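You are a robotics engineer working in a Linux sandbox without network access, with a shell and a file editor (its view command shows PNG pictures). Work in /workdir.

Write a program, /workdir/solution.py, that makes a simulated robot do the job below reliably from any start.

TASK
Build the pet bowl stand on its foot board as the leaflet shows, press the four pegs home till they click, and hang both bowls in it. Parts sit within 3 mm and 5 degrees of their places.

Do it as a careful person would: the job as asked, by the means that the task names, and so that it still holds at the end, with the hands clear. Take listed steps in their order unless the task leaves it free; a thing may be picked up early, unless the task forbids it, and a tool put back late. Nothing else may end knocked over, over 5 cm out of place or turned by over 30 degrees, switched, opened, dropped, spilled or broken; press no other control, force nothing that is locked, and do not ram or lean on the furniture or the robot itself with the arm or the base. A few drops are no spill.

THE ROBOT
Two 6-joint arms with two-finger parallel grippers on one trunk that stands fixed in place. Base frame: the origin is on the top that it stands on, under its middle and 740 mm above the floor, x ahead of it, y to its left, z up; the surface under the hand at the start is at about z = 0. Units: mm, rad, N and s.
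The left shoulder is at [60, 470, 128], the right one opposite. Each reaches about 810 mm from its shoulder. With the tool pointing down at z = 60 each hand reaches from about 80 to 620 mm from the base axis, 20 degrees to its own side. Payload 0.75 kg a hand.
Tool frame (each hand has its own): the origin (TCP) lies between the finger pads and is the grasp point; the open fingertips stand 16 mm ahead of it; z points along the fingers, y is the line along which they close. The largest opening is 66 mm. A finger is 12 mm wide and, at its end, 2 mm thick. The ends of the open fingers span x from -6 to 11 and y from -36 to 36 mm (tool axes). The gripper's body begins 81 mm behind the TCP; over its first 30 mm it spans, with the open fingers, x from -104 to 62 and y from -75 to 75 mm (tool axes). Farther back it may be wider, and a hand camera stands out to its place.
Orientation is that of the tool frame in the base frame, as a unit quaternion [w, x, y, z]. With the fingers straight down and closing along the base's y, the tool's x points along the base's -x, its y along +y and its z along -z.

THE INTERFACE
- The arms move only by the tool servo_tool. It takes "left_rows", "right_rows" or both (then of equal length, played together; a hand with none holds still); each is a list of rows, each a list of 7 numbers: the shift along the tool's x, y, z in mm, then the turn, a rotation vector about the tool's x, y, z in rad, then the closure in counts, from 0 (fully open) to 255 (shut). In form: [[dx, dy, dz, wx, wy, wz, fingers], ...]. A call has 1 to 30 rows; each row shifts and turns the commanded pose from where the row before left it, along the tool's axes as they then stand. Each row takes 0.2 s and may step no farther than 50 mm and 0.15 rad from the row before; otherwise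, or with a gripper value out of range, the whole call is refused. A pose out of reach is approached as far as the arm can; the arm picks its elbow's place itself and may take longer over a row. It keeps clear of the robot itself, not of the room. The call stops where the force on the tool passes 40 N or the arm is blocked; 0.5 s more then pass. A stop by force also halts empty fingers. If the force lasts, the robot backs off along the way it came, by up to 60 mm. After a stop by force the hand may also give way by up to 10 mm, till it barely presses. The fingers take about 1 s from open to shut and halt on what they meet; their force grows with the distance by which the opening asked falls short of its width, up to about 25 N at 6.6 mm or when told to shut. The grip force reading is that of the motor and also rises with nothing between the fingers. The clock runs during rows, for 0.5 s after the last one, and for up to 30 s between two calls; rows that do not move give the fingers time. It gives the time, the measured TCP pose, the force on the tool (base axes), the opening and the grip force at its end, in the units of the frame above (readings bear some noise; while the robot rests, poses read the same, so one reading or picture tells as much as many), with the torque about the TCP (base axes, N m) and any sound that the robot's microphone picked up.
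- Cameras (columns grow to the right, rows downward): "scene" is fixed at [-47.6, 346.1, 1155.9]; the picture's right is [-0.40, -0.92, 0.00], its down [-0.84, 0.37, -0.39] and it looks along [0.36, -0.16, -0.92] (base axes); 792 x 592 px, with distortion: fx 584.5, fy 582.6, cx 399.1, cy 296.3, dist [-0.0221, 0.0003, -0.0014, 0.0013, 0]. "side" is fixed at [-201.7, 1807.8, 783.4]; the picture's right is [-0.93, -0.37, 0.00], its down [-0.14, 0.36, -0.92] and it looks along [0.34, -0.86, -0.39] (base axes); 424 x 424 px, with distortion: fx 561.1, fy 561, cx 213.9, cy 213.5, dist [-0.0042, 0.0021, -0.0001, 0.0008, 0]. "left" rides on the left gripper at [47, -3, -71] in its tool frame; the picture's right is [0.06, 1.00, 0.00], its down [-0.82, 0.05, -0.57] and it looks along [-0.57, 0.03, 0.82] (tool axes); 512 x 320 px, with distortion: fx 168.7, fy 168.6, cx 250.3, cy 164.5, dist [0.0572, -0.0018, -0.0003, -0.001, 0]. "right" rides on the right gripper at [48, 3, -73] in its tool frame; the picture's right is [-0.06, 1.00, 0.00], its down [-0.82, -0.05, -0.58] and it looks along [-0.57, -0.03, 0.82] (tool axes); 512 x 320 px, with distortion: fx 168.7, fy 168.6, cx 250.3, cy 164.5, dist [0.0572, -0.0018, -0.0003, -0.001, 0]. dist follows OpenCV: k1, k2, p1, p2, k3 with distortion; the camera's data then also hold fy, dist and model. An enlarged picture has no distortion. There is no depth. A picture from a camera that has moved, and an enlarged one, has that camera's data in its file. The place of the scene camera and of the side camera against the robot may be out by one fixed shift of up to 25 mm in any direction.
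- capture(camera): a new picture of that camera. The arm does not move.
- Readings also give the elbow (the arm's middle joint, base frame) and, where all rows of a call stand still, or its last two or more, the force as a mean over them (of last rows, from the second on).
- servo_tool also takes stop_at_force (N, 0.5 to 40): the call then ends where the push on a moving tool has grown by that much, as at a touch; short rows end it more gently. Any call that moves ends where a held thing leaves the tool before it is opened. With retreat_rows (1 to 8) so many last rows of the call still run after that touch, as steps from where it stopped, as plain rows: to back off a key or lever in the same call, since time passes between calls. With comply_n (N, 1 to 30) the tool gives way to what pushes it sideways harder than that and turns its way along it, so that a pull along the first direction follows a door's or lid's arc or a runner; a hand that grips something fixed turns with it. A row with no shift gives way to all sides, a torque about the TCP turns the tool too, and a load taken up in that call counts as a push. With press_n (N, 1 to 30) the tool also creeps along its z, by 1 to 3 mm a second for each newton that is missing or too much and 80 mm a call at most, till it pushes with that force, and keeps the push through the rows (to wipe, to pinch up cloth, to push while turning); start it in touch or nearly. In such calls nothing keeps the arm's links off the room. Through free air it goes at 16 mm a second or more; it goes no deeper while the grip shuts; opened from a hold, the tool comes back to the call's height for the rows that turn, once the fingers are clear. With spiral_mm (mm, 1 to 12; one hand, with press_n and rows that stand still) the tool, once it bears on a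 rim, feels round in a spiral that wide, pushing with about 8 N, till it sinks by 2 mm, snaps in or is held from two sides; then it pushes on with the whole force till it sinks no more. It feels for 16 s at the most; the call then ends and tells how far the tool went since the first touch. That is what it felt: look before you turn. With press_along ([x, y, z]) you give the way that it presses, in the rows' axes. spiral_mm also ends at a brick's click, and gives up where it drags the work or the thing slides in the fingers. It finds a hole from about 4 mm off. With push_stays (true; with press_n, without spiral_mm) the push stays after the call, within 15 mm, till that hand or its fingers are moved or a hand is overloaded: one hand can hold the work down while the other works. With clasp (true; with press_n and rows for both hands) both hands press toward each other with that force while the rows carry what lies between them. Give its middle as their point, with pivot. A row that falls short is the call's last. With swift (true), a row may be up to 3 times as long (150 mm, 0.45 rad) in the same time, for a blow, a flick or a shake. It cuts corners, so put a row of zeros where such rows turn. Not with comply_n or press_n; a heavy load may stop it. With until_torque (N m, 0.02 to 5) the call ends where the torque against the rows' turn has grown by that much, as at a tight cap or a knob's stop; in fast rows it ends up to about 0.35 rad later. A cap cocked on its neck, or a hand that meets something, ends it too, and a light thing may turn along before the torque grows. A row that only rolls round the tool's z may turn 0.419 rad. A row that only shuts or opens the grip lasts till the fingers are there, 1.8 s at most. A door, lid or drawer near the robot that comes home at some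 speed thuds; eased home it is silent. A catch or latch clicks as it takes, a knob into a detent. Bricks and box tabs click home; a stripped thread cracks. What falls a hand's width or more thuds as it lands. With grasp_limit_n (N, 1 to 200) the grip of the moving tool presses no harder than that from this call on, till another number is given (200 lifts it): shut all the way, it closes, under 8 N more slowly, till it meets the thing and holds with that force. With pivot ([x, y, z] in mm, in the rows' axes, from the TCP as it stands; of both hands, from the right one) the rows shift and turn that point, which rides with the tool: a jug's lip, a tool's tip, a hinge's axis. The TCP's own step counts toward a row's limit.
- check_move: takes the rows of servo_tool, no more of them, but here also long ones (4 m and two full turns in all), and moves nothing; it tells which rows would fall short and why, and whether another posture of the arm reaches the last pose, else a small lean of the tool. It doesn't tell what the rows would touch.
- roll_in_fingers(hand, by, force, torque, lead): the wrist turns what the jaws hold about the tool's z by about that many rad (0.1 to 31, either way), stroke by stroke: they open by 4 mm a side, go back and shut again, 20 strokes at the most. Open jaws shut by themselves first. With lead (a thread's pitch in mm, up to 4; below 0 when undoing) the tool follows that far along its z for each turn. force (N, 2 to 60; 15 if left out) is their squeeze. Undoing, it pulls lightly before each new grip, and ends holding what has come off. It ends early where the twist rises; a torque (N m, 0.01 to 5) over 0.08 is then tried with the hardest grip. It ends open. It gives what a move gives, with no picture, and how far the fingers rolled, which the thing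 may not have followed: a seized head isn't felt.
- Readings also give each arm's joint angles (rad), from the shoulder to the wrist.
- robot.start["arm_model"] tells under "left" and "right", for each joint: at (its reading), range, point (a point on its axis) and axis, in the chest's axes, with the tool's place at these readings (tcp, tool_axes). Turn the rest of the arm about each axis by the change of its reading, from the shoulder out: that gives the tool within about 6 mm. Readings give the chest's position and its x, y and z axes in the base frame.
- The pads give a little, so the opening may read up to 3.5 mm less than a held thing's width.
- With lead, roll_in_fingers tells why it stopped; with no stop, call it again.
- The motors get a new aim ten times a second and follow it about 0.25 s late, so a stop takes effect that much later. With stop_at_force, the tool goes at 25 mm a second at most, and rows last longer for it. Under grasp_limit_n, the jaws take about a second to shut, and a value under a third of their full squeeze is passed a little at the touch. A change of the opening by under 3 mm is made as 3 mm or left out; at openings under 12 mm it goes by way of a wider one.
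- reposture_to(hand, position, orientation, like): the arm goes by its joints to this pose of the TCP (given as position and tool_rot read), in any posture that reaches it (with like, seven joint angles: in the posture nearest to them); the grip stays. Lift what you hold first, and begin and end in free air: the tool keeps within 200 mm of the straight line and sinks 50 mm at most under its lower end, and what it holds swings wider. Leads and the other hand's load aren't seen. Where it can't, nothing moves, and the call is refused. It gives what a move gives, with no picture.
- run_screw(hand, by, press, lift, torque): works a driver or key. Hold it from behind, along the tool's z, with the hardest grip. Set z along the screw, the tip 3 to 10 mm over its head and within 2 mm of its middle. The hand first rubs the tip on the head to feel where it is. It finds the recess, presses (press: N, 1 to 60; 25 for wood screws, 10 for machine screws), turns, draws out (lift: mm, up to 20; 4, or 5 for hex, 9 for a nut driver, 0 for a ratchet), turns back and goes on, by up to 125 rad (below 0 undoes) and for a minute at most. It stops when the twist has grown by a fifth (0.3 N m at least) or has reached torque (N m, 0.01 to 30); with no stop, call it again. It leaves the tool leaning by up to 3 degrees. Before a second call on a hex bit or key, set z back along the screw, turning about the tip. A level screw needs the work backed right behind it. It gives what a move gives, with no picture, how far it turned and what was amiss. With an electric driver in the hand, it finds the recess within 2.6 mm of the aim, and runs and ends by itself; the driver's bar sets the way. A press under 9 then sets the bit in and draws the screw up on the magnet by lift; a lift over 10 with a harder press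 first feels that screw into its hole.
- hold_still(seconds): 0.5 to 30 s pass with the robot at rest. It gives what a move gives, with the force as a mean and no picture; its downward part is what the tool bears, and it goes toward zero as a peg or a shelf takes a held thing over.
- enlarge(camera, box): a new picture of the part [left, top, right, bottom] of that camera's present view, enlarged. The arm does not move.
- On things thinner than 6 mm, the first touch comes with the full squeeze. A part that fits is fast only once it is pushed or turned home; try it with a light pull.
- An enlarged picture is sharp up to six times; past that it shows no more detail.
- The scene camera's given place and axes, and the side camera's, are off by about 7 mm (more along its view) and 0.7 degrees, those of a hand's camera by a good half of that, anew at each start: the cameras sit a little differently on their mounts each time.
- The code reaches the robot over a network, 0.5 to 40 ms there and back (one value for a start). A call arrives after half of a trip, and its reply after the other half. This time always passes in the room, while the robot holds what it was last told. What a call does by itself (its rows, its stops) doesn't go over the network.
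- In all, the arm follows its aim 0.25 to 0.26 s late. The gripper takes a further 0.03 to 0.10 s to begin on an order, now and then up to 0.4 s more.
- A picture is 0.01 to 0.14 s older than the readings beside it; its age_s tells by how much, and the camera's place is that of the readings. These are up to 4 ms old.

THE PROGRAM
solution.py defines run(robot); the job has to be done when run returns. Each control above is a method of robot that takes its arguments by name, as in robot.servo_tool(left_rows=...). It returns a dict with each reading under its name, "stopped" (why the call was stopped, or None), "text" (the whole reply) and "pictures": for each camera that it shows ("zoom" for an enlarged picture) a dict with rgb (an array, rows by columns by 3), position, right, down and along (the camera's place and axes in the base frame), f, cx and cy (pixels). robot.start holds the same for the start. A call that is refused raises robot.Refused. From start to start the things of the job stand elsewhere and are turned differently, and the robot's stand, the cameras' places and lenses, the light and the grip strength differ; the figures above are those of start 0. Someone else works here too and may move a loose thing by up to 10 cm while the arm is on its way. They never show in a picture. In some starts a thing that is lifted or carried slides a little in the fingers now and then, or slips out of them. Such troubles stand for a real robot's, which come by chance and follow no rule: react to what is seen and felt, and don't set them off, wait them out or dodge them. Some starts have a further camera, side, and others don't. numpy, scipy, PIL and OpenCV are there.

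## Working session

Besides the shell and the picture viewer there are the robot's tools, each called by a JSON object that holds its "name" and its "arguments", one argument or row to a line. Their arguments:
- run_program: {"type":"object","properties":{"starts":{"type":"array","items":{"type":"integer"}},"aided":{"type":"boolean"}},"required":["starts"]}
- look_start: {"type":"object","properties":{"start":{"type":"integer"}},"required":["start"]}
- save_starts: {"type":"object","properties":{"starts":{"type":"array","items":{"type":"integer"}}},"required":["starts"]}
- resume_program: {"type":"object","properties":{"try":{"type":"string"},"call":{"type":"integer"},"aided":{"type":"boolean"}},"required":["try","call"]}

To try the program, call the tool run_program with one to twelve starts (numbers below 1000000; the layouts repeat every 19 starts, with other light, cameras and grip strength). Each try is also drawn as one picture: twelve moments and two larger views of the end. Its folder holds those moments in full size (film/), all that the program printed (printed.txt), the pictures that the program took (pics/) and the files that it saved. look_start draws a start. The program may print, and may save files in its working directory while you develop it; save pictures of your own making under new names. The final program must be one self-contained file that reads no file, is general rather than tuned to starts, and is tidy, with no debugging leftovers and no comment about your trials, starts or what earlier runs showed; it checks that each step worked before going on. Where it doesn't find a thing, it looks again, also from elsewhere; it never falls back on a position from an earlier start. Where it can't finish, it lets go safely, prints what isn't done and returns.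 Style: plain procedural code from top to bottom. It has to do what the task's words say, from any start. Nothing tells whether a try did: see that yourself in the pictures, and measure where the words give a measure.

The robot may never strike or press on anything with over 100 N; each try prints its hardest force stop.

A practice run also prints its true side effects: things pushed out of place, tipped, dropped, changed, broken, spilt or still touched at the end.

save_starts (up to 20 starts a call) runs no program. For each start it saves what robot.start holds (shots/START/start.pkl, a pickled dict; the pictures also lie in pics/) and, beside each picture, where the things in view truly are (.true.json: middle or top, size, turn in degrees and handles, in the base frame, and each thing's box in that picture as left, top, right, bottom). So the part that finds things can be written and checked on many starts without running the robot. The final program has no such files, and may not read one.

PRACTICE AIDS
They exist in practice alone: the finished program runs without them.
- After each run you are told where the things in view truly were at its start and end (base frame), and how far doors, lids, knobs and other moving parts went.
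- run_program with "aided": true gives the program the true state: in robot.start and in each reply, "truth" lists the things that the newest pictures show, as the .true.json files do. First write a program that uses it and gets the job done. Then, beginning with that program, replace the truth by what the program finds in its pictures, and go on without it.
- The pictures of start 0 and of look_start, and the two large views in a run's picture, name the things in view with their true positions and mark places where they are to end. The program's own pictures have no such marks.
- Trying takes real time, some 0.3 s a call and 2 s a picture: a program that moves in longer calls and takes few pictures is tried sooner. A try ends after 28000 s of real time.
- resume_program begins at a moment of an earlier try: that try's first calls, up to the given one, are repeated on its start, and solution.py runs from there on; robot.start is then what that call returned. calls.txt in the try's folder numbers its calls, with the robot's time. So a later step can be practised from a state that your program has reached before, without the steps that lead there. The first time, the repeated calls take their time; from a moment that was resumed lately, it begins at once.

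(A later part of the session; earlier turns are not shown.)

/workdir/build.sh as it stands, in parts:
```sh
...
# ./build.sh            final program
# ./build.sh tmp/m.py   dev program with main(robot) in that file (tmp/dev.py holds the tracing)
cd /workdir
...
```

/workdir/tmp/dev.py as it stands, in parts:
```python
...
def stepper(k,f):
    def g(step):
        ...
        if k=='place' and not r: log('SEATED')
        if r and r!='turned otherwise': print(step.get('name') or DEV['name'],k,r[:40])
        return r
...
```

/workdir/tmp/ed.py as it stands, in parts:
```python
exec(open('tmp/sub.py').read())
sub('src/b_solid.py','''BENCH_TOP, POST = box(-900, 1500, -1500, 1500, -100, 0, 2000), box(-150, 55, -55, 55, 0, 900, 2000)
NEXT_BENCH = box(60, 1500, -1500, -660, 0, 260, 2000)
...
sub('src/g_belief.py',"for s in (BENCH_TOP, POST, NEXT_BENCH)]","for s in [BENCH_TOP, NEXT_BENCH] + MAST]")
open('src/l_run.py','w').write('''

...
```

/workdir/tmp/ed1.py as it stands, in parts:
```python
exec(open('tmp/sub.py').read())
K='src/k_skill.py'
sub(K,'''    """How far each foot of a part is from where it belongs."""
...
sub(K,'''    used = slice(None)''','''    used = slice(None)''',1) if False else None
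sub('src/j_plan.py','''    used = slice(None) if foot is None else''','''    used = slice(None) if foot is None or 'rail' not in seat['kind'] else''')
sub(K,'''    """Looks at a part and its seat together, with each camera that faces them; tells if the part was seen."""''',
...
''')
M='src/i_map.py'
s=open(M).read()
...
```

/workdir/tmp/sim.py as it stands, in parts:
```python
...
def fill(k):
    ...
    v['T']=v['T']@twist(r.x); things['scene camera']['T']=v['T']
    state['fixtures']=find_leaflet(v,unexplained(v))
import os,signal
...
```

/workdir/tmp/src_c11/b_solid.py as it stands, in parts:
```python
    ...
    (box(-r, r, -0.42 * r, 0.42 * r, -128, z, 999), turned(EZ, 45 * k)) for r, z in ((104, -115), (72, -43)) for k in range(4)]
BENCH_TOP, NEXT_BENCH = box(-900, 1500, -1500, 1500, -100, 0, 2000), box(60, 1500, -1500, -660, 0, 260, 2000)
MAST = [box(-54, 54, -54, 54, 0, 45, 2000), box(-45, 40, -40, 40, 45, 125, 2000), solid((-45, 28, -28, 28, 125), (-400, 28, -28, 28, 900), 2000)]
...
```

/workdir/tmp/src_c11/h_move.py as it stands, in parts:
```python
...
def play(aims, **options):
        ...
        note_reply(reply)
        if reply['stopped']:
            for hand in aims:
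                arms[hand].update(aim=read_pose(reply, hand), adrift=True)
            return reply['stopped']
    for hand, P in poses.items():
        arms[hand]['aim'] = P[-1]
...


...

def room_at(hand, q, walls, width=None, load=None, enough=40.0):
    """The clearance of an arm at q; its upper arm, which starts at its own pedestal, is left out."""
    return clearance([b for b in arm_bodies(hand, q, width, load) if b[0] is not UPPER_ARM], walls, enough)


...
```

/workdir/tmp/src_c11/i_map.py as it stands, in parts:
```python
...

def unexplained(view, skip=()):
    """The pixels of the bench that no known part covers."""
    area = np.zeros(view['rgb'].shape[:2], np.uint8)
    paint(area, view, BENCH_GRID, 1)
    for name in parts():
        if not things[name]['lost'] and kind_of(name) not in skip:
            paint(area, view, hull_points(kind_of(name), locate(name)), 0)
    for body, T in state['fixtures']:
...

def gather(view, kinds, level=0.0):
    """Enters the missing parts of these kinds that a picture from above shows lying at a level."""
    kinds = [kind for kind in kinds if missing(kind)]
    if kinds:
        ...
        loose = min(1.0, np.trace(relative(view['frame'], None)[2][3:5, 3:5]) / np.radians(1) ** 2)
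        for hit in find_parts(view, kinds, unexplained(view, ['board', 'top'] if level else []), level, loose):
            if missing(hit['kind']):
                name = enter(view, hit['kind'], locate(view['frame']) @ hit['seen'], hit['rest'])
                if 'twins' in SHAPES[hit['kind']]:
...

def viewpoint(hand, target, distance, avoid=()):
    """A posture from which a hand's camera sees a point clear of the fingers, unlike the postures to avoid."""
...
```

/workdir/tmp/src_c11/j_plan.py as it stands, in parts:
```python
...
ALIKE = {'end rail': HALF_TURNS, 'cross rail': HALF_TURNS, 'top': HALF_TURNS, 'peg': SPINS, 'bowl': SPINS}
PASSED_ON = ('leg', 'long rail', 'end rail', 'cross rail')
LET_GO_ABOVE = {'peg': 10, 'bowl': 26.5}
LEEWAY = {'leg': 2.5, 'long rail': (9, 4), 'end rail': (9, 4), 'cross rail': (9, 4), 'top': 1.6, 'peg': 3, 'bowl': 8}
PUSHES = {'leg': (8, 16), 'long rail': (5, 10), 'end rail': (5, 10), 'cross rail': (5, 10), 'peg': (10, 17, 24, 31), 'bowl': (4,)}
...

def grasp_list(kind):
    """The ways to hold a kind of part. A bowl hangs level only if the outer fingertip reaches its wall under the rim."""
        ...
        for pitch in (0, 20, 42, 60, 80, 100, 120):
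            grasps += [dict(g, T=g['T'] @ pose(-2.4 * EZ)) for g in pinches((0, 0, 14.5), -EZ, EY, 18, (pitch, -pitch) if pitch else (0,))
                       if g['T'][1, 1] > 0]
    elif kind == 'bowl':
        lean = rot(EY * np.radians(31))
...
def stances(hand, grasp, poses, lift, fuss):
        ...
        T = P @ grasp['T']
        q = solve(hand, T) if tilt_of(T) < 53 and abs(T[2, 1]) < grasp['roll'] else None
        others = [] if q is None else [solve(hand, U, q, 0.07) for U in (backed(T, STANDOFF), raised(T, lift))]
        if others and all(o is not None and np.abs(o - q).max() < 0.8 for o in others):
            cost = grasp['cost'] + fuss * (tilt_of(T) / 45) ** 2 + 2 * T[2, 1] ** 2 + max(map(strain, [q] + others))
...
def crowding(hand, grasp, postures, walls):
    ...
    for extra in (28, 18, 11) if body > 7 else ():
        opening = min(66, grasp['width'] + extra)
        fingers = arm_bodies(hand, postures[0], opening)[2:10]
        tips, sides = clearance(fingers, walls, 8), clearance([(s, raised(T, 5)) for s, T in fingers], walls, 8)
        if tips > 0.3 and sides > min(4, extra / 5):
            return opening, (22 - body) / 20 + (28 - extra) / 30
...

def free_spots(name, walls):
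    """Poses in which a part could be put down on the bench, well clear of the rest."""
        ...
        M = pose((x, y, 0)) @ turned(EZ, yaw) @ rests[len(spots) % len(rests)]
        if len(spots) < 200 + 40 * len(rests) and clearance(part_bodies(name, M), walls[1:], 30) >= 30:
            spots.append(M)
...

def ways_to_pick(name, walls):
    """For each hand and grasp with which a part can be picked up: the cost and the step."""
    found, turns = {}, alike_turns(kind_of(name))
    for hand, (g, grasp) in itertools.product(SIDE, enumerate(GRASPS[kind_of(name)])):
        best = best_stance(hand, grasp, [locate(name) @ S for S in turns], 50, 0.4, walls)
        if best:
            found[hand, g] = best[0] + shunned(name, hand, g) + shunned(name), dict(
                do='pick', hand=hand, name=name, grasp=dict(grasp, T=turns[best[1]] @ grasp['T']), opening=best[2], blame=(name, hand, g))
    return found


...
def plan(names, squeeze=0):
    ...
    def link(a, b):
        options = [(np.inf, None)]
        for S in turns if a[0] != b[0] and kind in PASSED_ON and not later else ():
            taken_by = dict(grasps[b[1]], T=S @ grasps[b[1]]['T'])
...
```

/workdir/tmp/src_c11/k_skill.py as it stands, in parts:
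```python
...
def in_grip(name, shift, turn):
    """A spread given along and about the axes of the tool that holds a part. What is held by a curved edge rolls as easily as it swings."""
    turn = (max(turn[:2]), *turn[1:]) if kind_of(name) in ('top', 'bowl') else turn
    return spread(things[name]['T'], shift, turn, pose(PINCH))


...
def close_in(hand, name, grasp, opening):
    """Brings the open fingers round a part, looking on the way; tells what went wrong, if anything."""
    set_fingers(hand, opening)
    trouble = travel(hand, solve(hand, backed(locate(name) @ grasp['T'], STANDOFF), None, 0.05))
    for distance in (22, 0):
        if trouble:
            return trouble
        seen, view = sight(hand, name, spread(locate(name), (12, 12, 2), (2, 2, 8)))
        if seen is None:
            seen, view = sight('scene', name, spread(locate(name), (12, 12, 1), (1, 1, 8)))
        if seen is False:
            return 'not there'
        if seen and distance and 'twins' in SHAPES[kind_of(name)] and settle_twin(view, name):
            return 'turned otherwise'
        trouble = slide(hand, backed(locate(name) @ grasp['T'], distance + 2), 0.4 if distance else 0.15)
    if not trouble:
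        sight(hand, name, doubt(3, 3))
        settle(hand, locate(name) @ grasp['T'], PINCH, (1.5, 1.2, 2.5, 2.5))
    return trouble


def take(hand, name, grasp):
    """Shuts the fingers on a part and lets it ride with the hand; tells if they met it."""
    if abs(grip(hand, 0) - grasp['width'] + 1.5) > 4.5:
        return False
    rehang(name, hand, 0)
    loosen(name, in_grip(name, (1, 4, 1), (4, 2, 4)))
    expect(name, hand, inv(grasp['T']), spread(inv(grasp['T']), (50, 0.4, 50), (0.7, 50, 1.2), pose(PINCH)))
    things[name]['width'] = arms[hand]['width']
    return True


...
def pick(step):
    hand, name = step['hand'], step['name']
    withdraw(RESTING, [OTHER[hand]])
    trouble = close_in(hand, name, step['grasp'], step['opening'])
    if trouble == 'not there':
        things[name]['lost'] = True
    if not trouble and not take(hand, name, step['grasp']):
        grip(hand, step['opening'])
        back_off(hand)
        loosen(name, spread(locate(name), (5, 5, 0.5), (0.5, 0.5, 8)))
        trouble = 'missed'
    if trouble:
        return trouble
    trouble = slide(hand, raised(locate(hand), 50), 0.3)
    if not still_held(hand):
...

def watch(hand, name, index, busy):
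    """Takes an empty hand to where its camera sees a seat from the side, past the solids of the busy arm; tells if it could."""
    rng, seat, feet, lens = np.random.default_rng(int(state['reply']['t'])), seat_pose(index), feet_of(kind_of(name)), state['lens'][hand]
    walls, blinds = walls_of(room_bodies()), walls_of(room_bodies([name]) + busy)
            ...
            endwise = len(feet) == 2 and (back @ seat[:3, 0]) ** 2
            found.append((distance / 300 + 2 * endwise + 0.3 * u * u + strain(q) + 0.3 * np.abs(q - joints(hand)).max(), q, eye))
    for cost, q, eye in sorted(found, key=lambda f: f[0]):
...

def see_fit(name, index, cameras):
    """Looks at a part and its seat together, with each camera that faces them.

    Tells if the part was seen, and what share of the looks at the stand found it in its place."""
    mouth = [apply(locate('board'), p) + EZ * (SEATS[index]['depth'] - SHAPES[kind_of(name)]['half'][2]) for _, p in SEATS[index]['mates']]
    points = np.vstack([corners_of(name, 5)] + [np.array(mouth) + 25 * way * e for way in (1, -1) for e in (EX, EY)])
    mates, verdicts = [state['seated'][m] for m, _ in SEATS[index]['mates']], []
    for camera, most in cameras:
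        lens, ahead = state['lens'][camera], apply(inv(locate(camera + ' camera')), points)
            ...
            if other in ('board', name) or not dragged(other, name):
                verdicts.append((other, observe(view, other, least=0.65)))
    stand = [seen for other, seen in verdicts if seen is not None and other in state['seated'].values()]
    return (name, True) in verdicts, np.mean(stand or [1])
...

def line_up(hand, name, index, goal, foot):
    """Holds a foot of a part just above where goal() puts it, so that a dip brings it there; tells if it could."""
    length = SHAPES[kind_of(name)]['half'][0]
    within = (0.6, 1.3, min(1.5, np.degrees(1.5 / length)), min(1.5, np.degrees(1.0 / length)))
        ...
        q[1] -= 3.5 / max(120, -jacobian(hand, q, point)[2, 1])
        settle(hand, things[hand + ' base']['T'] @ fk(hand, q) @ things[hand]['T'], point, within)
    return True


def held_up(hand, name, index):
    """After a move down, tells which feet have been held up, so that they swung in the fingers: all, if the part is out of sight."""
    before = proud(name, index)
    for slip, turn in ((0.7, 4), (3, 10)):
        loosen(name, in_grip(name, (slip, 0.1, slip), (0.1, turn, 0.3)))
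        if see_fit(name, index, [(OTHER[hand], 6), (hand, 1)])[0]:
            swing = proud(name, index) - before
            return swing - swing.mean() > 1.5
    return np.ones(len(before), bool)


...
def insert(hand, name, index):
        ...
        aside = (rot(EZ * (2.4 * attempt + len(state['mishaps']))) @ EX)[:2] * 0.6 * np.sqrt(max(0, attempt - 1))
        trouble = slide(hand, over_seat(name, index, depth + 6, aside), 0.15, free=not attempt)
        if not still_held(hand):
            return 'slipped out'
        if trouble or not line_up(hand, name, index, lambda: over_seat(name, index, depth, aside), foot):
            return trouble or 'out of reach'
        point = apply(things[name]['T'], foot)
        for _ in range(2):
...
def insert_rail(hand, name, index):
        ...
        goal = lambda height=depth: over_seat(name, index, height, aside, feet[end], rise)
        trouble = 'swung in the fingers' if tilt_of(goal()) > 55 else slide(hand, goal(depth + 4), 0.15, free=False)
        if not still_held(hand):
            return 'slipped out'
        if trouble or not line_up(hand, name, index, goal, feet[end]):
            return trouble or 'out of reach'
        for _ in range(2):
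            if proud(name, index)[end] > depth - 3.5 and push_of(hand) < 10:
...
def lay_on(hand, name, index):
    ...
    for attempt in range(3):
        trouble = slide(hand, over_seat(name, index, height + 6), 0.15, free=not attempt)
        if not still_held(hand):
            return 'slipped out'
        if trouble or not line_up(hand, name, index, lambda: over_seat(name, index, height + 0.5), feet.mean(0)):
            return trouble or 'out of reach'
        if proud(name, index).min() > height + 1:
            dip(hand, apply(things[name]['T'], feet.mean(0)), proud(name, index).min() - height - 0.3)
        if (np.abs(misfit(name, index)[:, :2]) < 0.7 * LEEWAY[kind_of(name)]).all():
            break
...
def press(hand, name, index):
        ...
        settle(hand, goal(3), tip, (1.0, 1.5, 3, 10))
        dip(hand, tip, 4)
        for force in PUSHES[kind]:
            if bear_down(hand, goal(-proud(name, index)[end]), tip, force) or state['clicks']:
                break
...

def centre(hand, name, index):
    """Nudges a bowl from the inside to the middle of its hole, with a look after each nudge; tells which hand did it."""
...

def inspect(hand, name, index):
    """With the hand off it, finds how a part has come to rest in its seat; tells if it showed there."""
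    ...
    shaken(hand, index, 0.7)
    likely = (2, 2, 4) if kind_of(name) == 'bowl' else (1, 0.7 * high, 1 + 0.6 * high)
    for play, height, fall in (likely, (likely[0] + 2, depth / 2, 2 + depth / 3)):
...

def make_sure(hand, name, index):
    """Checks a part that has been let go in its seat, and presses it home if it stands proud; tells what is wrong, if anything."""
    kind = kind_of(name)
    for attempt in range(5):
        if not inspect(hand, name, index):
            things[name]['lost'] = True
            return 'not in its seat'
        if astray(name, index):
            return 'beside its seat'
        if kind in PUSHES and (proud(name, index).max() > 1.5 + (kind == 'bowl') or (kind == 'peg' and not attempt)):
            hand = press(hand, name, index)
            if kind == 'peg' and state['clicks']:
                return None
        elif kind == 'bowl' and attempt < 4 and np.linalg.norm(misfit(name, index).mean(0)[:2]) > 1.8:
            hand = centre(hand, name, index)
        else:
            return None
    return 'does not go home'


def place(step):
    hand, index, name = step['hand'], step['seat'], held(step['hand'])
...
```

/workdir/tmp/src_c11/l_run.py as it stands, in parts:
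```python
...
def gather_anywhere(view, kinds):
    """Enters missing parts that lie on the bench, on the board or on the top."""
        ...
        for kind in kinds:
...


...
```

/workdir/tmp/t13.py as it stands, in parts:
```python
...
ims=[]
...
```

```bash
cd /workdir; cat > tmp/e.py <<'E'
from sub import sub
import re
# ---- pedestal keep-out, out-of-reach stop
sub('src/b_solid.py',"BENCH_TOP, NEXT_BENCH =","""KEEP_OUT = [(box(-112, 112, -22.3, 22.3, -128, -40, 999), turned(EZ, 22.5 * k)) for k in range(8)]
BENCH_TOP, NEXT_BENCH =""")
sub('src/h_move.py',"""        if reply['stopped']:
            for hand in aims:
                arms[hand].update(aim=read_pose(reply, hand), adrift=True)
            return reply['stopped']
""","""        if reply['stopped'] or any('out of reach' in key for key in reply):
            for hand in aims:
                arms[hand].update(aim=read_pose(reply, hand), adrift=True)
            return reply['stopped'] or 'fell short'
""")
sub('src/h_move.py','''def room_at(hand, q, walls, width=None, load=None, enough=40.0):
    """The clearance of an arm at q; its upper arm, which starts at its own pedestal, is left out."""
    return clearance([b for b in arm_bodies(hand, q, width, load) if b[0] is not UPPER_ARM], walls, enough)
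''','''def off_pedestal(hand, q, width, enough=40.0):
    """How far a hand is, by the robot's own readings, from the space round its pedestal that the robot keeps it out of."""
    T = pose(-SHOULDER[hand]) @ fk(hand, q - arms[hand]['offsets'])
    return enough if np.linalg.norm(T[:2, 3]) > 320 else clearance(hand_bodies(T, width), walls_of(KEEP_OUT), enough)


def room_at(hand, q, walls, width=None, load=None, enough=40.0):
    """The clearance of an arm at q; its upper arm, which starts at its own pedestal, is left out."""
    width = arms[hand]['width'] if width is None else width
    room = clearance([b for b in arm_bodies(hand, q, width, load) if b[0] is not UPPER_ARM], walls, enough)
    return min(room, 10 + off_pedestal(hand, q, width, enough))
''')
sub('src/j_plan.py',"        if tips > 0.3 and sides > min(4, extra / 5):","        if tips > 0.3 and sides > min(4, extra / 5) and min(off_pedestal(hand, q, opening) for q in postures) > 3:")
# ---- tipped grasps
sub('src/j_plan.py','''def ways_to_pick(name, walls):
    """For each hand and grasp with which a part can be picked up: the cost and the step."""
    found, turns = {}, alike_turns(kind_of(name))
    for hand, (g, grasp) in itertools.product(SIDE, enumerate(GRASPS[kind_of(name)])):
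        best = best_stance(hand, grasp, [locate(name) @ S for S in turns], 50, 0.4, walls)
        if best:
            found[hand, g] = best[0] + shunned(name, hand, g) + shunned(name), dict(
                do='pick', hand=hand, name=name, grasp=dict(grasp, T=turns[best[1]] @ grasp['T']), opening=best[2], blame=(name, hand, g))
    return found
''','''def tipped(kind, grasp):
    """A grasp leant over about a bar's length, to come at it past something; the shutting fingers roll the bar square to them."""
    G, thickness, found = backed(grasp['T'], 3.5), np.sum(np.sort(SHAPES[kind]['half'])[:2]) * 2 - grasp['width'], []
    for lean in np.radians((12, -12, 22, -22)):
        roll = pose(R=rot(lean * (EZ if kind == 'leg' else EX)))
        found.append(dict(grasp, T=roll @ G, rolls=inv(G) @ roll @ G, span=grasp['width'] * np.cos(lean) + thickness * abs(np.sin(lean)),
                          cost=grasp['cost'] + 0.7 + abs(lean)))
    return found


def ways_to_pick(name, walls):
    """For each hand and grasp with which a part can be picked up: the cost and the step."""
    kind, found = kind_of(name), {}
    turns, cramped = alike_turns(kind), kind in BARS and clearance(part_bodies(name), walls[1:], 70) < 70
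    for hand, (g, square) in itertools.product(SIDE, enumerate(GRASPS[kind])):
        near = np.linalg.norm((locate(name)[:3, 3] - SHOULDER[hand])[:2]) < 260
        for grasp in [square] + (tipped(kind, square) if cramped and near else []):
            best = best_stance(hand, grasp, [locate(name) @ S for S in turns], 50, 0.4, walls)
            if best:
                found[hand, g] = best[0] + shunned(name, hand, g) + shunned(name), dict(
                    do='pick', hand=hand, name=name, grasp=dict(grasp, T=turns[best[1]] @ grasp['T']), opening=best[2], blame=(name, hand, g))
                break
    return found
''')
sub('src/j_plan.py',"PASSED_ON = (","BARS = (")
sub('src/j_plan.py',"kind in PASSED_ON","kind in BARS")
sub('src/j_plan.py',"opening = min(66, grasp['width'] + extra)","opening = min(66, grasp.get('span', grasp['width']) + extra)")
sub('src/j_plan.py',"""            grasps += [dict(g, T=g['T'] @ pose(-2.4 * EZ)) for g in pinches((0, 0, 14.5), -EZ, EY, 18, (pitch, -pitch) if pitch else (0,))
                       if g['T'][1, 1] > 0]
""","""            grasps += [dict(g, T=g['T'] @ pose(-2.4 * EZ), cost=0.25 * end_on(apply(g['T'], HAND_CAMERA['centre'])))
                       for g in pinches((0, 0, 14.5), -EZ, EY, 18, (pitch, -pitch) if pitch else (0,)) if g['T'][1, 1] > 0]
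""")
sub('src/j_plan.py','''def grasp_list(kind):''','''def end_on(eye):
    """Tells if from this point, in a peg's frame, its head hides how its shaft points."""
    return unit(eye - 19 * EZ)[2] > 0.9


def grasp_list(kind):''')
# ---- known ground
sub('src/j_plan.py',"if len(spots) < 200 + 40 * len(rests) and clearance(","if len(spots) < 200 + 40 * len(rests) and over_ground(name, M) and clearance(")
sub('src/j_plan.py','''def free_spots(name, walls):''','''def over_ground(name, T):
    """Tells if a part at T is over what is known to be bench."""
    footprint = apply(T @ inv(locate(name)), corners_of(name))[:, :2]
    return all(cv2.pointPolygonTest(state['ground'], (float(x), float(y)), True) > -15 for x, y in footprint)


def free_spots(name, walls):''')
sub('src/k_skill.py',"""        q = solve(hand, T)
        if q is not None:
            found.append(((T @""","""        q = solve(hand, T) if over_ground(name, T @ things[name]['T']) else None
        if q is not None:
            found.append(((T @""")
sub('src/i_map.py','''def viewpoint(''','''def note_ground():
    """Where the bench ends is not known, but it is under the robot, under the parts as they first lie, and between them."""
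    points = np.vstack(list(SHOULDER.values()) + [corners_of(name) for name in parts()])
    state['ground'] = cv2.convexHull(points[:, :2].astype(np.float32))


def viewpoint(''')
sub('src/l_run.py',"""        if not missing('board') and""","""        note_ground()
        if not missing('board') and""")
# ---- gathering on other parts
sub('src/i_map.py','''def unexplained(view, skip=()):
    """The pixels of the bench that no known part covers."""
    area = np.zeros(view['rgb'].shape[:2], np.uint8)
    paint(area, view, BENCH_GRID, 1)
    for name in parts():
        if not things[name]['lost'] and kind_of(name) not in skip:
''','''def level_of(base):
    return corners_of(base)[:, 2].max() if base else 0.0


def unexplained(view, base=None):
    """The pixels of the bench, or of a part that others may lie on, that no known part covers."""
    area = np.zeros(view['rgb'].shape[:2], np.uint8)
    paint(area, view, corners_of(base, 30) if base else BENCH_GRID, 1)
    for name in parts():
        if not things[name]['lost'] and level_of(name) > level_of(base) + 3:
''')
sub('src/i_map.py','''def gather(view, kinds, level=0.0):
    """Enters the missing parts of these kinds that a picture from above shows lying at a level."""
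''','''def gather(view, kinds, base=None):
    """Enters the missing parts of these kinds that a picture from above shows lying on the bench, or on a part."""
''')
sub('src/i_map.py',"""        for hit in find_parts(view, kinds, unexplained(view, ['board', 'top'] if level else []), level, loose):
            if missing(hit['kind']):
""","""        for hit in find_parts(view, kinds, unexplained(view, base), level_of(base), loose):
            bodies = [(s, hit['T'] @ U) for s, U in HULLS[hit['kind']]]
            if missing(hit['kind']) and (not base or clearance(bodies, walls_of(room_bodies())) > -5):
""")
sub('src/l_run.py',"""    for level in [0.0] + [locate(name)[2, 3] + SHAPES[name]['half'][2] for name in parts('board', 'top') if not things[name]['lost']]:
        for kind in kinds:
            gather(view, [kind], level * (kind not in ('board', 'holder')))
""","""    for base, kind in itertools.product([None] + [name for name in parts('board', 'top') if not things[name]['lost']], kinds):
        if not base or SHAPES[kind]['material'] not in ('board', SHAPES[base]['material']):
            gather(view, [kind], base)
""")
# ---- close_in / take
sub('src/k_skill.py','''    set_fingers(hand, opening)
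    trouble = travel(hand, solve(hand, backed(locate(name) @ grasp['T'], STANDOFF), None, 0.05))
    for distance in (22, 0):
        if trouble:
            return trouble
        seen, view = sight(hand, name, spread(locate(name), (12, 12, 2), (2, 2, 8)))
        if seen is None:
            seen, view = sight('scene', name, spread(locate(name), (12, 12, 1), (1, 1, 8)))
        if seen is False:
            return 'not there'
        if seen and distance and 'twins' in SHAPES[kind_of(name)] and settle_twin(view, name):
            return 'turned otherwise'
        trouble = slide(hand, backed(locate(name) @ grasp['T'], distance + 2), 0.4 if distance else 0.15)
    if not trouble:
        sight(hand, name, doubt(3, 3))
        settle(hand, locate(name) @ grasp['T'], PINCH, (1.5, 1.2, 2.5, 2.5))
    return trouble
''','''    set_fingers(hand, opening)
    planned = locate(name) @ grasp['T']
    trouble = travel(hand, solve(hand, backed(planned, STANDOFF), None, 0.05))
    for distance in (22, 0):
        if trouble:
            return trouble
        seen, view = sight(hand, name, spread(locate(name), (12, 12, 2), (2, 2, 8)))
        if seen is None:
            seen, view = sight('scene', name, spread(locate(name), (12, 12, 1), (1, 1, 8)))
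        if seen is False:
            return 'not there'
        turned_over = seen and distance and 'twins' in SHAPES[kind_of(name)] and settle_twin(view, name)
        if turned_over or (not things[name]['parent'] and np.divide(gap(planned, locate(name) @ grasp['T']), (12, 12)).max() > 1):
            return 'lies otherwise'
        trouble = slide(hand, backed(locate(name) @ grasp['T'], distance + 2), 0.4 if distance else 0.15)
    if trouble:
        return trouble
    sight(hand, name, doubt(3, 3))
    settle(hand, locate(name) @ grasp['T'], PINCH, (1.5, 1.2, 2.5, 2.5))
    return 'cannot get at it' if np.linalg.norm(shortfall(hand, locate(name) @ grasp['T'], PINCH)[:3]) > 7 else None
''')
sub('src/k_skill.py','''    rehang(name, hand, 0)
    loosen(name, in_grip(name, (1, 4, 1), (4, 2, 4)))
    expect(name, hand, inv(grasp['T']), spread(inv(grasp['T']), (50, 0.4, 50), (0.7, 50, 1.2), pose(PINCH)))
''','''    rehang(name, hand, 0)
    rolls = grasp.get('rolls', np.eye(4))
    things[name]['T'], square = rolls @ things[name]['T'], rolls @ inv(grasp['T'])
    loosen(name, in_grip(name, (1, 4, 1), (4, 2, 4)))
    expect(name, hand, square, spread(square, (50, 0.4, 50), (0.7, 50, 1.2), pose(PINCH)))
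''')
sub('src/k_skill.py','''    withdraw(RESTING, [OTHER[hand]])
    trouble = close_in(hand, name, step['grasp'], step['opening'])
    if trouble == 'not there':
        things[name]['lost'] = True
    if not trouble and not take(hand, name, step['grasp']):
        grip(hand, step['opening'])
        back_off(hand)
        loosen(name, spread(locate(name), (5, 5, 0.5), (0.5, 0.5, 8)))
        trouble = 'missed'
    if trouble:
        return trouble
''','''    withdraw(RESTING, [OTHER[hand]])
    trouble = close_in(hand, name, step['grasp'], step['opening'])
    if not trouble and not take(hand, name, step['grasp']):
        grip(hand, step['opening'])
        loosen(name, spread(locate(name), (5, 5, 0.5), (0.5, 0.5, 8)))
        trouble = 'missed'
    if trouble:
        if gap(locate(hand), locate(name) @ step['grasp']['T'])[0] < 40:
            back_off(hand)
        things[name]['lost'] = trouble == 'not there'
        return trouble
''')
sub('src/l_run.py',"""    if trouble and trouble != 'turned otherwise':
        state['mishaps'][step['blame']] = shunned(*step['blame']) + 0.5
""","""    if trouble:
        state['mishaps'][step['blame']] = shunned(*step['blame']) + (0.05 if trouble == 'lies otherwise' else 0.5)
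""")
sub('src/k_skill.py','''    turn = (max(turn[:2]), *turn[1:]) if kind_of(name) in ('top', 'bowl') else turn
    return spread(things[name]['T'], shift, turn, pose(PINCH))
''','''    rocks = {'top': EX, 'bowl': EX, 'peg': (EX + EZ) / 4}.get(kind_of(name), 0)
    return spread(things[name]['T'], shift, np.maximum(turn, rocks * turn[1]), pose(PINCH))
''')
sub('src/k_skill.py',"What is held by a curved edge rolls as easily as it swings.","What is held by a curved edge rocks as well as swings.")
# ---- seeing a held part
sub('src/k_skill.py','''    mates, verdicts = [state['seated'][m] for m, _ in SEATS[index]['mates']], []
''','''    mates, verdicts, peg = [state['seated'][m] for m, _ in SEATS[index]['mates']], [], kind_of(name) == 'peg'
''')
sub('src/k_skill.py','''                verdicts.append((other, observe(view, other, least=0.65)))
''','''                seen = observe(view, other, least=0.75 if peg and other == name else 0.65)
                verdicts.append((other, seen and not (peg and other == name and end_on(apply(inv(locate(name)), view['T'][:3, 3])))))
''')
sub('src/k_skill.py','''def line_up(hand, name, index, goal, foot):
    """Holds a foot of a part just above where goal() puts it, so that a dip brings it there; tells if it could."""
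''','''def see_held(name, index, cameras, slip=0.0, swing=0.0):
    """Looks at a part held at its seat, allowing for ever more slip and swing in the fingers till it shows; tells if it did."""
    for slip, swing in ((slip, swing), (3, 10), (2, 20)):
        loosen(name, in_grip(name, (slip, slip / 10, slip), (swing / 40, swing, swing / 15)))
        if see_fit(name, index, cameras)[0]:
            return True
    return False


def line_up(hand, name, index, goal, foot):
    """Holds a foot of a part just above where goal() puts it, so that a dip brings it there; tells what went wrong, if anything."""
''')
sub('src/k_skill.py','''        see_fit(name, index, cameras)
        q, point = solve(hand, goal(), joints(hand), 0.0), apply(things[name]['T'], foot)
        if q is None:
            return False
''','''        if not see_held(name, index, cameras) and not (watch(OTHER[hand], name, index, arm_bodies(hand), True) and see_held(name, index, cameras)):
            return 'out of sight'
        q, point = solve(hand, goal(), joints(hand), 0.0), apply(things[name]['T'], foot)
        if q is None or tilt_of(goal()) > 58:
            return 'swung in the fingers'
''')
sub('src/k_skill.py','''point, within)
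    return True
''','''point, within)
    return None


def hover(hand, name, index, above, goal, foot, free=False):
    """Takes a held part to the tool pose above, and lines it up from there; tells what went wrong, if anything."""
    trouble = 'swung in the fingers' if tilt_of(above) > 58 else slide(hand, above, 0.15, free=free)
    return trouble or line_up(hand, name, index, goal, foot) if still_held(hand) else 'slipped out'
''')
sub('src/k_skill.py','''    for slip, turn in ((0.7, 4), (3, 10)):
        loosen(name, in_grip(name, (slip, 0.1, slip), (0.1, turn, 0.3)))
        if see_fit(name, index, [(OTHER[hand], 6), (hand, 1)])[0]:
            swing = proud(name, index) - before
            return swing - swing.mean() > 1.5
    return np.ones(len(before), bool)
''','''    if not see_held(name, index, [(OTHER[hand], 6), (hand, 1)], 0.7, 4):
        return np.ones(len(before), bool)
    swing = proud(name, index) - before
    return swing - swing.mean() > 1.5
''')
sub('src/k_skill.py','''        trouble = slide(hand, over_seat(name, index, depth + 6, aside), 0.15, free=not attempt)
        if not still_held(hand):
            return 'slipped out'
        if trouble or not line_up(hand, name, index, lambda: over_seat(name, index, depth, aside), foot):
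            return trouble or 'out of reach'
''','''        goal = lambda height=depth: over_seat(name, index, height, aside)
        trouble = hover(hand, name, index, goal(depth + 6), goal, foot, not attempt)
        if trouble:
            return trouble
''')
sub('src/k_skill.py','''        trouble = 'swung in the fingers' if tilt_of(goal()) > 55 else slide(hand, goal(depth + 4), 0.15, free=False)
        if not still_held(hand):
            return 'slipped out'
        if trouble or not line_up(hand, name, index, goal, feet[end]):
            return trouble or 'out of reach'
''','''        trouble = hover(hand, name, index, goal(depth + 4), goal, feet[end])
        if trouble:
            return trouble
''')
sub('src/k_skill.py','''        trouble = slide(hand, over_seat(name, index, height + 6), 0.15, free=not attempt)
        if not still_held(hand):
            return 'slipped out'
        if trouble or not line_up(hand, name, index, lambda: over_seat(name, index, height + 0.5), feet.mean(0)):
            return trouble or 'out of reach'
''','''        goal = lambda up=0.5: over_seat(name, index, height + up)
        trouble = hover(hand, name, index, goal(6), goal, feet.mean(0), not attempt)
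        if trouble:
            return trouble
''')
sub('src/k_skill.py',"< 0.7 * LEEWAY[kind_of(name)]).all():","< 3 * CENTRED[kind_of(name)]).all():")
sub('src/k_skill.py','''def watch(hand, name, index, busy):
    """Takes an empty hand to where its camera sees a seat from the side, past the solids of the busy arm; tells if it could."""
''','''def watch(hand, name, index, busy, anew=False):
    """Takes an empty hand to where its camera sees a seat from the side (anew: another), past the solids of the busy arm; tells if it could."""
''')
sub('src/k_skill.py','''            found.append((distance / 300 + 2 * endwise + 0.3 * u * u''','''            same = anew and back @ unit(locate(hand + ' camera')[:3, 3] - target) > 0.87
            found.append((distance / 300 + 2 * (endwise + same) + 0.3 * u * u''')
# ---- pressing, centring, making sure
sub('src/k_skill.py','''        dip(hand, tip, 4)
        for force in PUSHES[kind]:
''','''        for force in () if dip(hand, tip, 4) else PUSHES[kind]:
''')
s=open('src/k_skill.py').read(); a=s.index('def centre('); b=s.index('def inspect(')
s=s[:a]+'''def needed_push(name, index):
    """The level push that the top or a bowl needs most: which feet it is to move, and how far along the seat's axes."""
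    modes = [(slice(0, 4), EX), (slice(0, 2), EY), (slice(2, 4), EY)] if name == 'top' else [(slice(None), EX + EY)]
    return max(((feet, -misfit(name, index)[feet].mean(0) * axes) for feet, axes in modes), key=lambda mode: np.linalg.norm(mode[1]))


def centre(hand, name, index):
    """Nudges the top or a bowl toward its place with shut fingertips, from inside its round, looking after each nudge; tells which hand did it."""
    kind, (feet, push) = kind_of(name), needed_push(name, index)
    along = unit(push)
    middle, radius, slope = ((70 * np.sign(feet_of(kind)[feet, 0].mean() + along[0]), 0, 7), 56.5, 0) if kind == 'top' else (20.5 * EZ, 53.3, 0.2)
    wall = [middle + (radius + slope * z) * rot(EZ * a) @ along + EZ * z for a in np.arange(-0.5, 0.5, 0.015) for z in range(-13, 1)]
    way, short = unit(seat_pose(index)[:3, :3] @ along * [1, 1, 0]), lambda: -misfit(name, index)[feet].mean(0) @ along
    ready = poise(hand, name, index, apply(locate(name), middle + 35 * along))
    if not ready:
        return hand
    hand, T, tip = ready
    goal = lambda reach: pose(reach * way - 8 * EZ) @ T
    fingers = walls_of(hand_bodies(goal(0), 0)[:8])
    touch = lambda: next((s for s in np.arange(-20, 40, 0.2) if heights(fingers, apply(locate(name), wall) - s * way).max(1).min() < 0), 0)
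    if not slide(hand, raised(goal(touch() - 7), 16)) and not slide(hand, goal(touch() - 7), 0.15):
        see_fit(name, index, [(hand, 1)])
        reach = touch() + short() - 2
        for _ in range(8):
            settle(hand, goal(reach), tip, (0.5, 2.5, 3, 10), 3)
            loosen(name, doubt((0.8, 0.8, 0), (0, 0, 0.25)))
            if not see_fit(name, index, [(hand, 1), ('scene', 6)])[0] or short() < 0.45 * CENTRED[kind]:
                break
            reach += min(short(), 1.3)
        slide(hand, goal(reach - 8), 0.15)
    return lift_off(hand)


'''+s[b:]
a=s.index('def make_sure('); b=s.index('def place(')
s=s[:a]+'''def make_sure(hand, name, index):
    """Checks a part that has been let go in its seat, and presses or nudges it home; tells what is wrong, if anything."""
    kind = kind_of(name)
    for attempt in range(7 if kind in CENTRED else 4):
        if not inspect(hand, name, index):
            things[name]['lost'] = True
            return 'not in its seat'
        if astray(name, index):
            return 'beside its seat'
        if kind == 'peg' or (kind in PUSHES and proud(name, index).max() > 1.5 + (kind == 'bowl')):
            hand = press(hand, name, index)
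            if kind == 'peg' and state['clicks']:
                return None
        elif kind in CENTRED and np.linalg.norm(needed_push(name, index)[1]) > CENTRED[kind] * (1 + 0.1 * attempt):
            hand = centre(hand, name, index)
        else:
            return None
    return 'does not go home'


'''+s[b:]
open('src/k_skill.py','w').write(s)
sub('src/k_skill.py',"likely = (2, 2, 4) if kind_of(name) == 'bowl' else (1, 0.7 * high, 1 + 0.6 * high)","likely = (2, 2, 4) if kind_of(name) == 'bowl' else (1 + (name == 'top'), 0.7 * high, 1 + 0.6 * high)")
sub('src/j_plan.py',"'top': 1.6, 'peg': 3, 'bowl': 8}","'top': 10, 'peg': 3, 'bowl': 8}\nCENTRED = {'top': 1.0, 'bowl': 1.8}")
sub('tmp/dev.py',"r!='turned otherwise'","r!='lies otherwise'")
sub('tmp/sim.py',"    state['fixtures']=find","    note_ground(); state['fixtures']=find")
E
PYTHONPATH=tmp python3 tmp/e.py; ./build.sh tmp/m.py; python3 -m pyflakes solution.py 2>&1 | head; cat src/x_dev.py | sed -n 1,75p
```

```text
python3.13: No module named pyflakes
# ================================================================ DEV ONLY
import pickle, time, os, sys, traceback, copy
np.set_printoptions(suppress=True, linewidth=200, precision=1)
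DEV = dict(calls=[], n=0, out=None, t0=time.process_time(), w0=time.time())
def log(*a):
    if DEV['out'] is None: DEV['out'] = open('dbg.txt', 'w')
    print('%3d %5.0f' % (DEV['n'], state['reply']['t'] if state else 0), *a, file=DEV['out'], flush=True)
def tw(T):
    x = untwist(T); return np.r_[x[:3], np.degrees(x[3:])]
def sd(C):
    x = np.sqrt(np.abs(np.diag(C))); return np.r_[x[:3], np.degrees(x[3:])]
class Rec:
    def __init__(s, robot): s.r = robot; s.start = robot.start; s.Refused = robot.Refused
    def __getattr__(s, k):
        def f(**kw):
            r = getattr(s.r, k)(**kw); DEV['n'] += 1
            DEV['calls'].append((k, kw, {a: b if a != 'pictures' else {c: {x: y for x, y in p.items() if x != 'rgb'} for c, p in b.items()} for a, b in r.items()}))
            if 'text' in r and not r.get('pictures'):
                head = [l for l in r['text'].split('\n') if not l.startswith(('t:', 'left', 'right', 'chest', 'stops so', 'truth'))]
                if head and k != "check_move": log('REPLY', k, head)
            if r.get('truth'): DEV['truth'] = r['truth']
            return r
        return f
def overlay(view, shape, T, colour, walls=None):
    k = 2 if view['rgb'].shape[1] <= 512 else 1
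    if 'dbg' not in view:
        view['dbg'] = cv2.resize(view['rgb'].clip(0, 255).astype(np.uint8), None, fx=k, fy=k); view['n'] = DEV['n']
    for u in edges_in_view(view, shape, T, walls)[3]:
        x, y = np.round((u + .5) * k - .5).astype(int); view["dbg"][y:y + 2, x:x + 2] = colour
    os.makedirs('dbg', exist_ok=True); cv2.imwrite('dbg/%03d.jpg' % view['n'], view['dbg'][..., ::-1], [cv2.IMWRITE_JPEG_QUALITY, 92, cv2.IMWRITE_JPEG_SAMPLING_FACTOR, cv2.IMWRITE_JPEG_SAMPLING_FACTOR_444])
_observe, _fit = observe, fit_shape
def fit_shape(view, shape, T, cov, walls, *a):
    r = _fit(view, shape, T, cov, walls, *a); DEV['fit'] = (r, walls, shape); return r
def observe(view, name, *a, **k):
    DEV['fit'] = None; X, _, C = relative(name, view['frame']); T = locate(name); V = locate(view['frame'])
    ok = _observe(view, name, *a, **k)
    if DEV['fit']:
        (U, post, share), walls, shape = DEV['fit']; v = dict(view, T=V)
        if not ok: overlay(v, shape, T, (255, 0, 255), walls)
        overlay(v, shape, U, (0, 0, 255) if ok else (255, 0, 0), walls); view['dbg'], view['n'] = v['dbg'], v['n']
        DEV.setdefault('obs', []).append(dict(n=DEV['n'], name=name, frame=view['frame'], V=V, T=T, C=C, walls=walls, backdrop=view.get('backdrop'), ok=ok, U=U, share=share))
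        log('   obs', view['frame'][:5], name, ok, '%.2f' % share, tw(inv(T) @ U), 'prior', sd(C))
    return ok
def checkpoint(tag):
    pickle.dump(({k: v for k, v in state.items() if k != 'robot'}, things, arms, DEV['n']), open('ck_%d.pkl' % DEV['n'], 'wb')); log('CHECKPOINT', tag)
def restore(robot, path):
    s, t, a, DEV['n'] = pickle.load(open(path, 'rb'))
    for d, e in ((state, s), (things, t), (arms, a)): d.clear(); d.update(e)
    state['robot'] = robot; state.setdefault('clicks', 0); [things[n].setdefault('handled', 0) for n in parts()]
    if 'left_position' in robot.start: note_reply(robot.start)
def report():
    for n in parts(): log('  part', n, locate(n)[:3, 3], locate(n)[2, :3], things[n]['parent'], 'LOST' if things[n]['lost'] else '')
    for h in SIDE: log('  arm', h, np.degrees(arms[h]['offsets']), 'base', tw(inv(pose(SHOULDER[h])) @ things[h + ' base']['T'] @ pose(SHOULDER[h])), 'mount', tw(inv(arms[h]['mount']) @ things[h + ' camera']['T']), 'lag', (arms[h]['lag'] * 1e3).round().astype(int).tolist())
def traced(name):
    f = globals()[name]
    def g(*a, **k):
        t = time.process_time(); r = f(*a, **k)
        short = lambda x: x if isinstance(x, (str, bool, int, type(None))) else round(float(x), 1) if isinstance(x, (float, np.floating)) else bool(x) if isinstance(x, np.bool_) else '.'
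        log(name, *[short(x) for x in a], '->', short(r), 'cpu %.1f' % (time.process_time() - t) if time.process_time() - t > .5 else ''); return r
    globals()[name] = g
job = run
def run(robot):
    robot = Rec(robot)
    try:
        main(robot)
    except Enough:
        pass
    except Exception:
        log(traceback.format_exc()); print(traceback.format_exc()[-600:])
    finally:
        pickle.dump(DEV['calls'], open('calls.pkl', 'wb')); pickle.dump(DEV.get('obs', []), open('obs.pkl', 'wb'))
        if state: report(); checkpoint('end')
        print('seated', len(state.get('seated', ())) - 1, 'cpu %.0f wall %.0f' % (time.process_time() - DEV['t0'], time.time() - DEV['w0']))
```

```bash
cd /workdir; export OMP_NUM_THREADS=1 OPENBLAS_NUM_THREADS=1; (python3 tmp/sim.py 4 5 0 2 7 9 12 13 14 > tmp/s1.txt 2>&1 &) ; timeout 570 python3 tmp/sim.py 3 15 16 17 18 1 6 8 10 11 > tmp/s2.txt 2>&1; cat tmp/s1.txt tmp/s2.txt | cut -c1-420
```

```text
4 |le R0 pass >L0 |le R0 pass >L0 |le R0 put |le L0 pass >R0 |le R40 pass pass >R0 |lo L20 >L20 |lo R35 put |lo R20 >R20 |en L0 >L0 |en L20 put |en R35 >R35 |cr R20 >R20 |to L12 >L12 |pe R38 >R42 |pe R0 put |pe R38 >R42 |pe L20 put |pe L38 >L42 |bo R31 >R31 |bo R31 >R31 31s
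5 |en* L0 put |le R0 pass >L0 |le R0 pass >L0 |le R0 pass >L20 |le R0 pass >L35 |lo L0 >L0 |lo L0 >L0 |en R0 >R0 |en L0 >L0 |cr R35 put |cr L0 >L0 |to L0 >L0 |pe L20 >L20 |pe L0 put |pe L38 >L42 |pe R25 put |pe R38 >R42 |bo R31 >R31 |bo L34 >L34 25s
0 |le R0 pass >L0 |le R0 pass >L0 |le R0 pass >L0 |le R0 pass >L0 |lo L0 >L0 |lo L20 >L20 |en L0 >L0 |en L20 >L20 |cr R20 put |cr L0 >L0 |to L0 >L0 |pe R38 >R42 |pe L20 put |pe L38 >L42 |pe R20 put |pe L38 >L42 |bo L31 >L31 |bo R31(9s) put(9s) |bo L31 >L31 40s
2 |le R0 pass >L0 |le R0 pass >L0 |le R0 pass >L20 |le R20 pass >L35 |lo L20 >L20 |lo L20 put |lo L20 put |lo L20 put |lo L20 put |lo L20 put |lo L20 put |lo L20 put |lo L20 put |lo L20 put |lo L20 put |lo L20 put |lo L20 put |lo L20 put |lo L20 put |lo L20 put |lo L20 put |lo L20 put |lo L20 put |lo L20 put |lo L20 put |lo L20 put |lo L20 put |lo L20 put |lo L20 put |lo L20 put |lo L20 put |lo L20 put |lo L20 put |l
7 |le R0 pass >L0 |le R0 pass >L0 |le R0 pass >L0 |le R0 pass >L0 |lo L0 >L0 |lo L0 >L0 |en L0 >L0 |en L0 >L0 |cr R20 put |cr L0 >L0 |to L0 >L0 |pe L38 >L42 |pe L38 >L42 |pe L20 put |pe L38 >L42 |bo L31 >L31 |bo L31 >L31 16s
9 |le R0 pass >L0 |le R0 pass >L0 |le R0 pass >L0 |le R0 pass >L0 |lo L0 >L0 |lo L20 >L20 |en L0 >L0 |en L0 >L0 |cr R0 put |cr L0 >L0 |to L0 >L0 |pe L20 >L20 |pe L20 >L20 |pe L38 >L42 |bo L31 >L31 |bo L31 >L31 11s
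12 |le R0 pass >L0 |le R0 pass >L0 |le R0 pass >L20 |le R0 pass >L35 |lo L0 >L0 |lo L20 >L20 |en L0 >L0 |en L20 >L20 |cr R20 put |cr L0 >L0 |to L0 >L0 |pe R38 >R42 |pe R38 >R42 |pe R40 put |pe R0 put |pe L38 >L42 |bo R31 >R31 |bo L31 >L31 20s
13 |le R0 pass >L0 |le R0 pass >L0 |le R0 put |le L0 pass >R0 |le R23 put |le L0 pass >R0 |lo R20 >R20 |lo R35 put |lo R20 >R20 |en L0 >L0 |en L20 put |en R0 >R0 |cr R20 >R20 |to L12 >L12 |pe L38 >L42 |pe L20 put |pe L38 >L42 |pe R38 >R42 |bo R31 >R31 |bo R31 >R31 23s
14 |le R0 pass >L20 |le R0 pass >L0 |le R0 pass >L0 |le R0 pass >L0 |lo L0 >L0 |lo L0 >L0 |en L0 >L0 |en L0 >L0 |cr R0 put |cr L0 >L0 |to L0 >L0 |pe R38 >R42 |pe L0 put |pe L38 >L42 |pe L20 put |pe L38 >L42 |bo R31 >R31 |bo L31 >L31 22s
3 |le R0 pass >L0 |le R0 pass >L0 |le R0 pass >L35 |le R0 put |le L0 pass >R0 |lo L20 >L20 |lo R20 put |lo L20 >L20 |en L0 >L0 |en L0 put |en R0 >R0 |cr R20 >R20 |to L12 >L12 |pe R38 >R42 |pe L20 put |pe L38 >L42 |pe R15 put |pe R38 >R42 |bo R31 >R31 |bo R31 >R31 26s
15 |le R0 pass >L0 |le R0 pass >L0 |le R0 pass >L20 |le R0 pass >L20 |lo L0 >L0 |lo R20 >R20 |en L0 >L0 |en L20 >L20 |cr R20 put |cr L20 >L20 |to L0 >L0 |pe L0 put |pe L38 >L42 |pe L0 put |pe L38 >L42 |pe R38 >R42 |bo R31 >R31 |bo R31 >R31 26s
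16 |le R0 pass >L0 |le R0 pass >L0 |le R0 pass >L20 |le R0 pass >L0 |lo L0 >L0 |lo L0 >L0 |en L0 >L0 |en L20 >L20 |cr R20 put |cr L0 >L0 |to L0 >L0 |pe L20 >L20 |pe R15 put |pe R38 >R42 |pe L15 put |pe L38 >L42 |bo R31 >R31 |bo R31(9s) put(10s) |bo L31 >L31 42s
17 |le R0 pass >L0 |le R0 pass >L0 |le R0 pass >L20 |le R0 pass >L20 |lo L0 >L0 |lo L20 >L20 |en L0 >L0 |en L35 >L35 |cr R0 put |cr L20 >L20 |to L0 >L0 |pe L20 put |pe L38 >L42 |pe R15 put |pe R38 >R42 |pe R40 put |pe L38 >L42 |bo R31 >R31 |bo R34 >R34 29s
18 |le R0 pass >L20 |le R0 pass >L0 |le R0 pass >L0 |le R0 pass >L20 |lo L0 >L0 |lo L20 >L20 |en L0 >L0 |en L22 >L22 |cr R35 put |cr L20 >L20 |to L0 >L0 |pe L38 >L42 |pe L15 put |pe L38 >L42 |pe R25 put |pe R38 >R42 |bo R31 >R31 |bo R31 >R31 22s
1 |le R0 pass >L0 |le R0 pass >L0 |le R0 pass >L35 |le R0 pass >L35 |lo L20 >L20 |lo R20 put |lo R0 >R0 |en L0 >L0 |en L35 put |en R0 >R0 |cr R0 >R0 |to L12 >L12 |pe L20 >L20 |pe L15 put |pe L38 >L42 |pe L0 put |pe L38 >L42 |bo R31 >R31 |bo R31 >R31 24s
6 |le R0 pass >L20 |le R0 pass >L0 |le R0 pass >L0 |le R20 pass >L0 |lo L0 >L0 |lo L20 >L20 |en L0 >L0 |en L20 >L20 |cr R35 put |cr L20 >L20 |to L0 >L0 |pe L20 put |pe L38 >L42 |pe R0 put |pe R38 >R42 |pe R15 put |pe L20 put |pe L38 >L42 |bo R31 >R31 |bo R34 >R34 31s
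8 |pe* L25 put |pe* L15 put |le R0 pass >L0 |le R0 pass >L0 |le R0 pass >L0 |le R0 pass >L0 |lo L0 >L0 |lo L0 >L0 |en L0 >L0 |en L0 >L0 |cr R0 put |cr L0 >L0 |to L0 >L0 |pe R38 >R42 |pe R38 >R42 |pe L25 put |pe L38 >L42 |bo L31 >L31 |bo R34 >R34 26s
10 |le R0 pass >L0 |le R0 pass >L0 |le R0 pass >L20 |le R0 put |le L0 pass >R0 |lo L0 >L0 |lo L20 put |lo L0 >L0 |en L0 >L0 |en L0 put |en R0 >R0 |cr R20 put |cr L0 >L0 |to L0 >L0 |pe L0 put |pe L38 >L42 |pe L20 put |pe L38 >L42 |pe L15 put |pe L38 >L42 |bo R31 >R31 |bo R31 >R31 30s
11 SQ3 |pe* R20 put |lo* R35 put |le R0 pass >L20 |le R0 pass >L0 |le R20 pass >L0 |le R0 pass >L20 |lo R0 >R0 |lo L20 >L20 |en L20 >L20 |en L20 >L20 |cr R20 >R20 |to L0 >L0 |pe L20 >L20 |pe R0 put |pe R38 >R42 |pe L15 put |pe L38 >L42 |bo R31 >R31 |bo R31 >R31 27s
```

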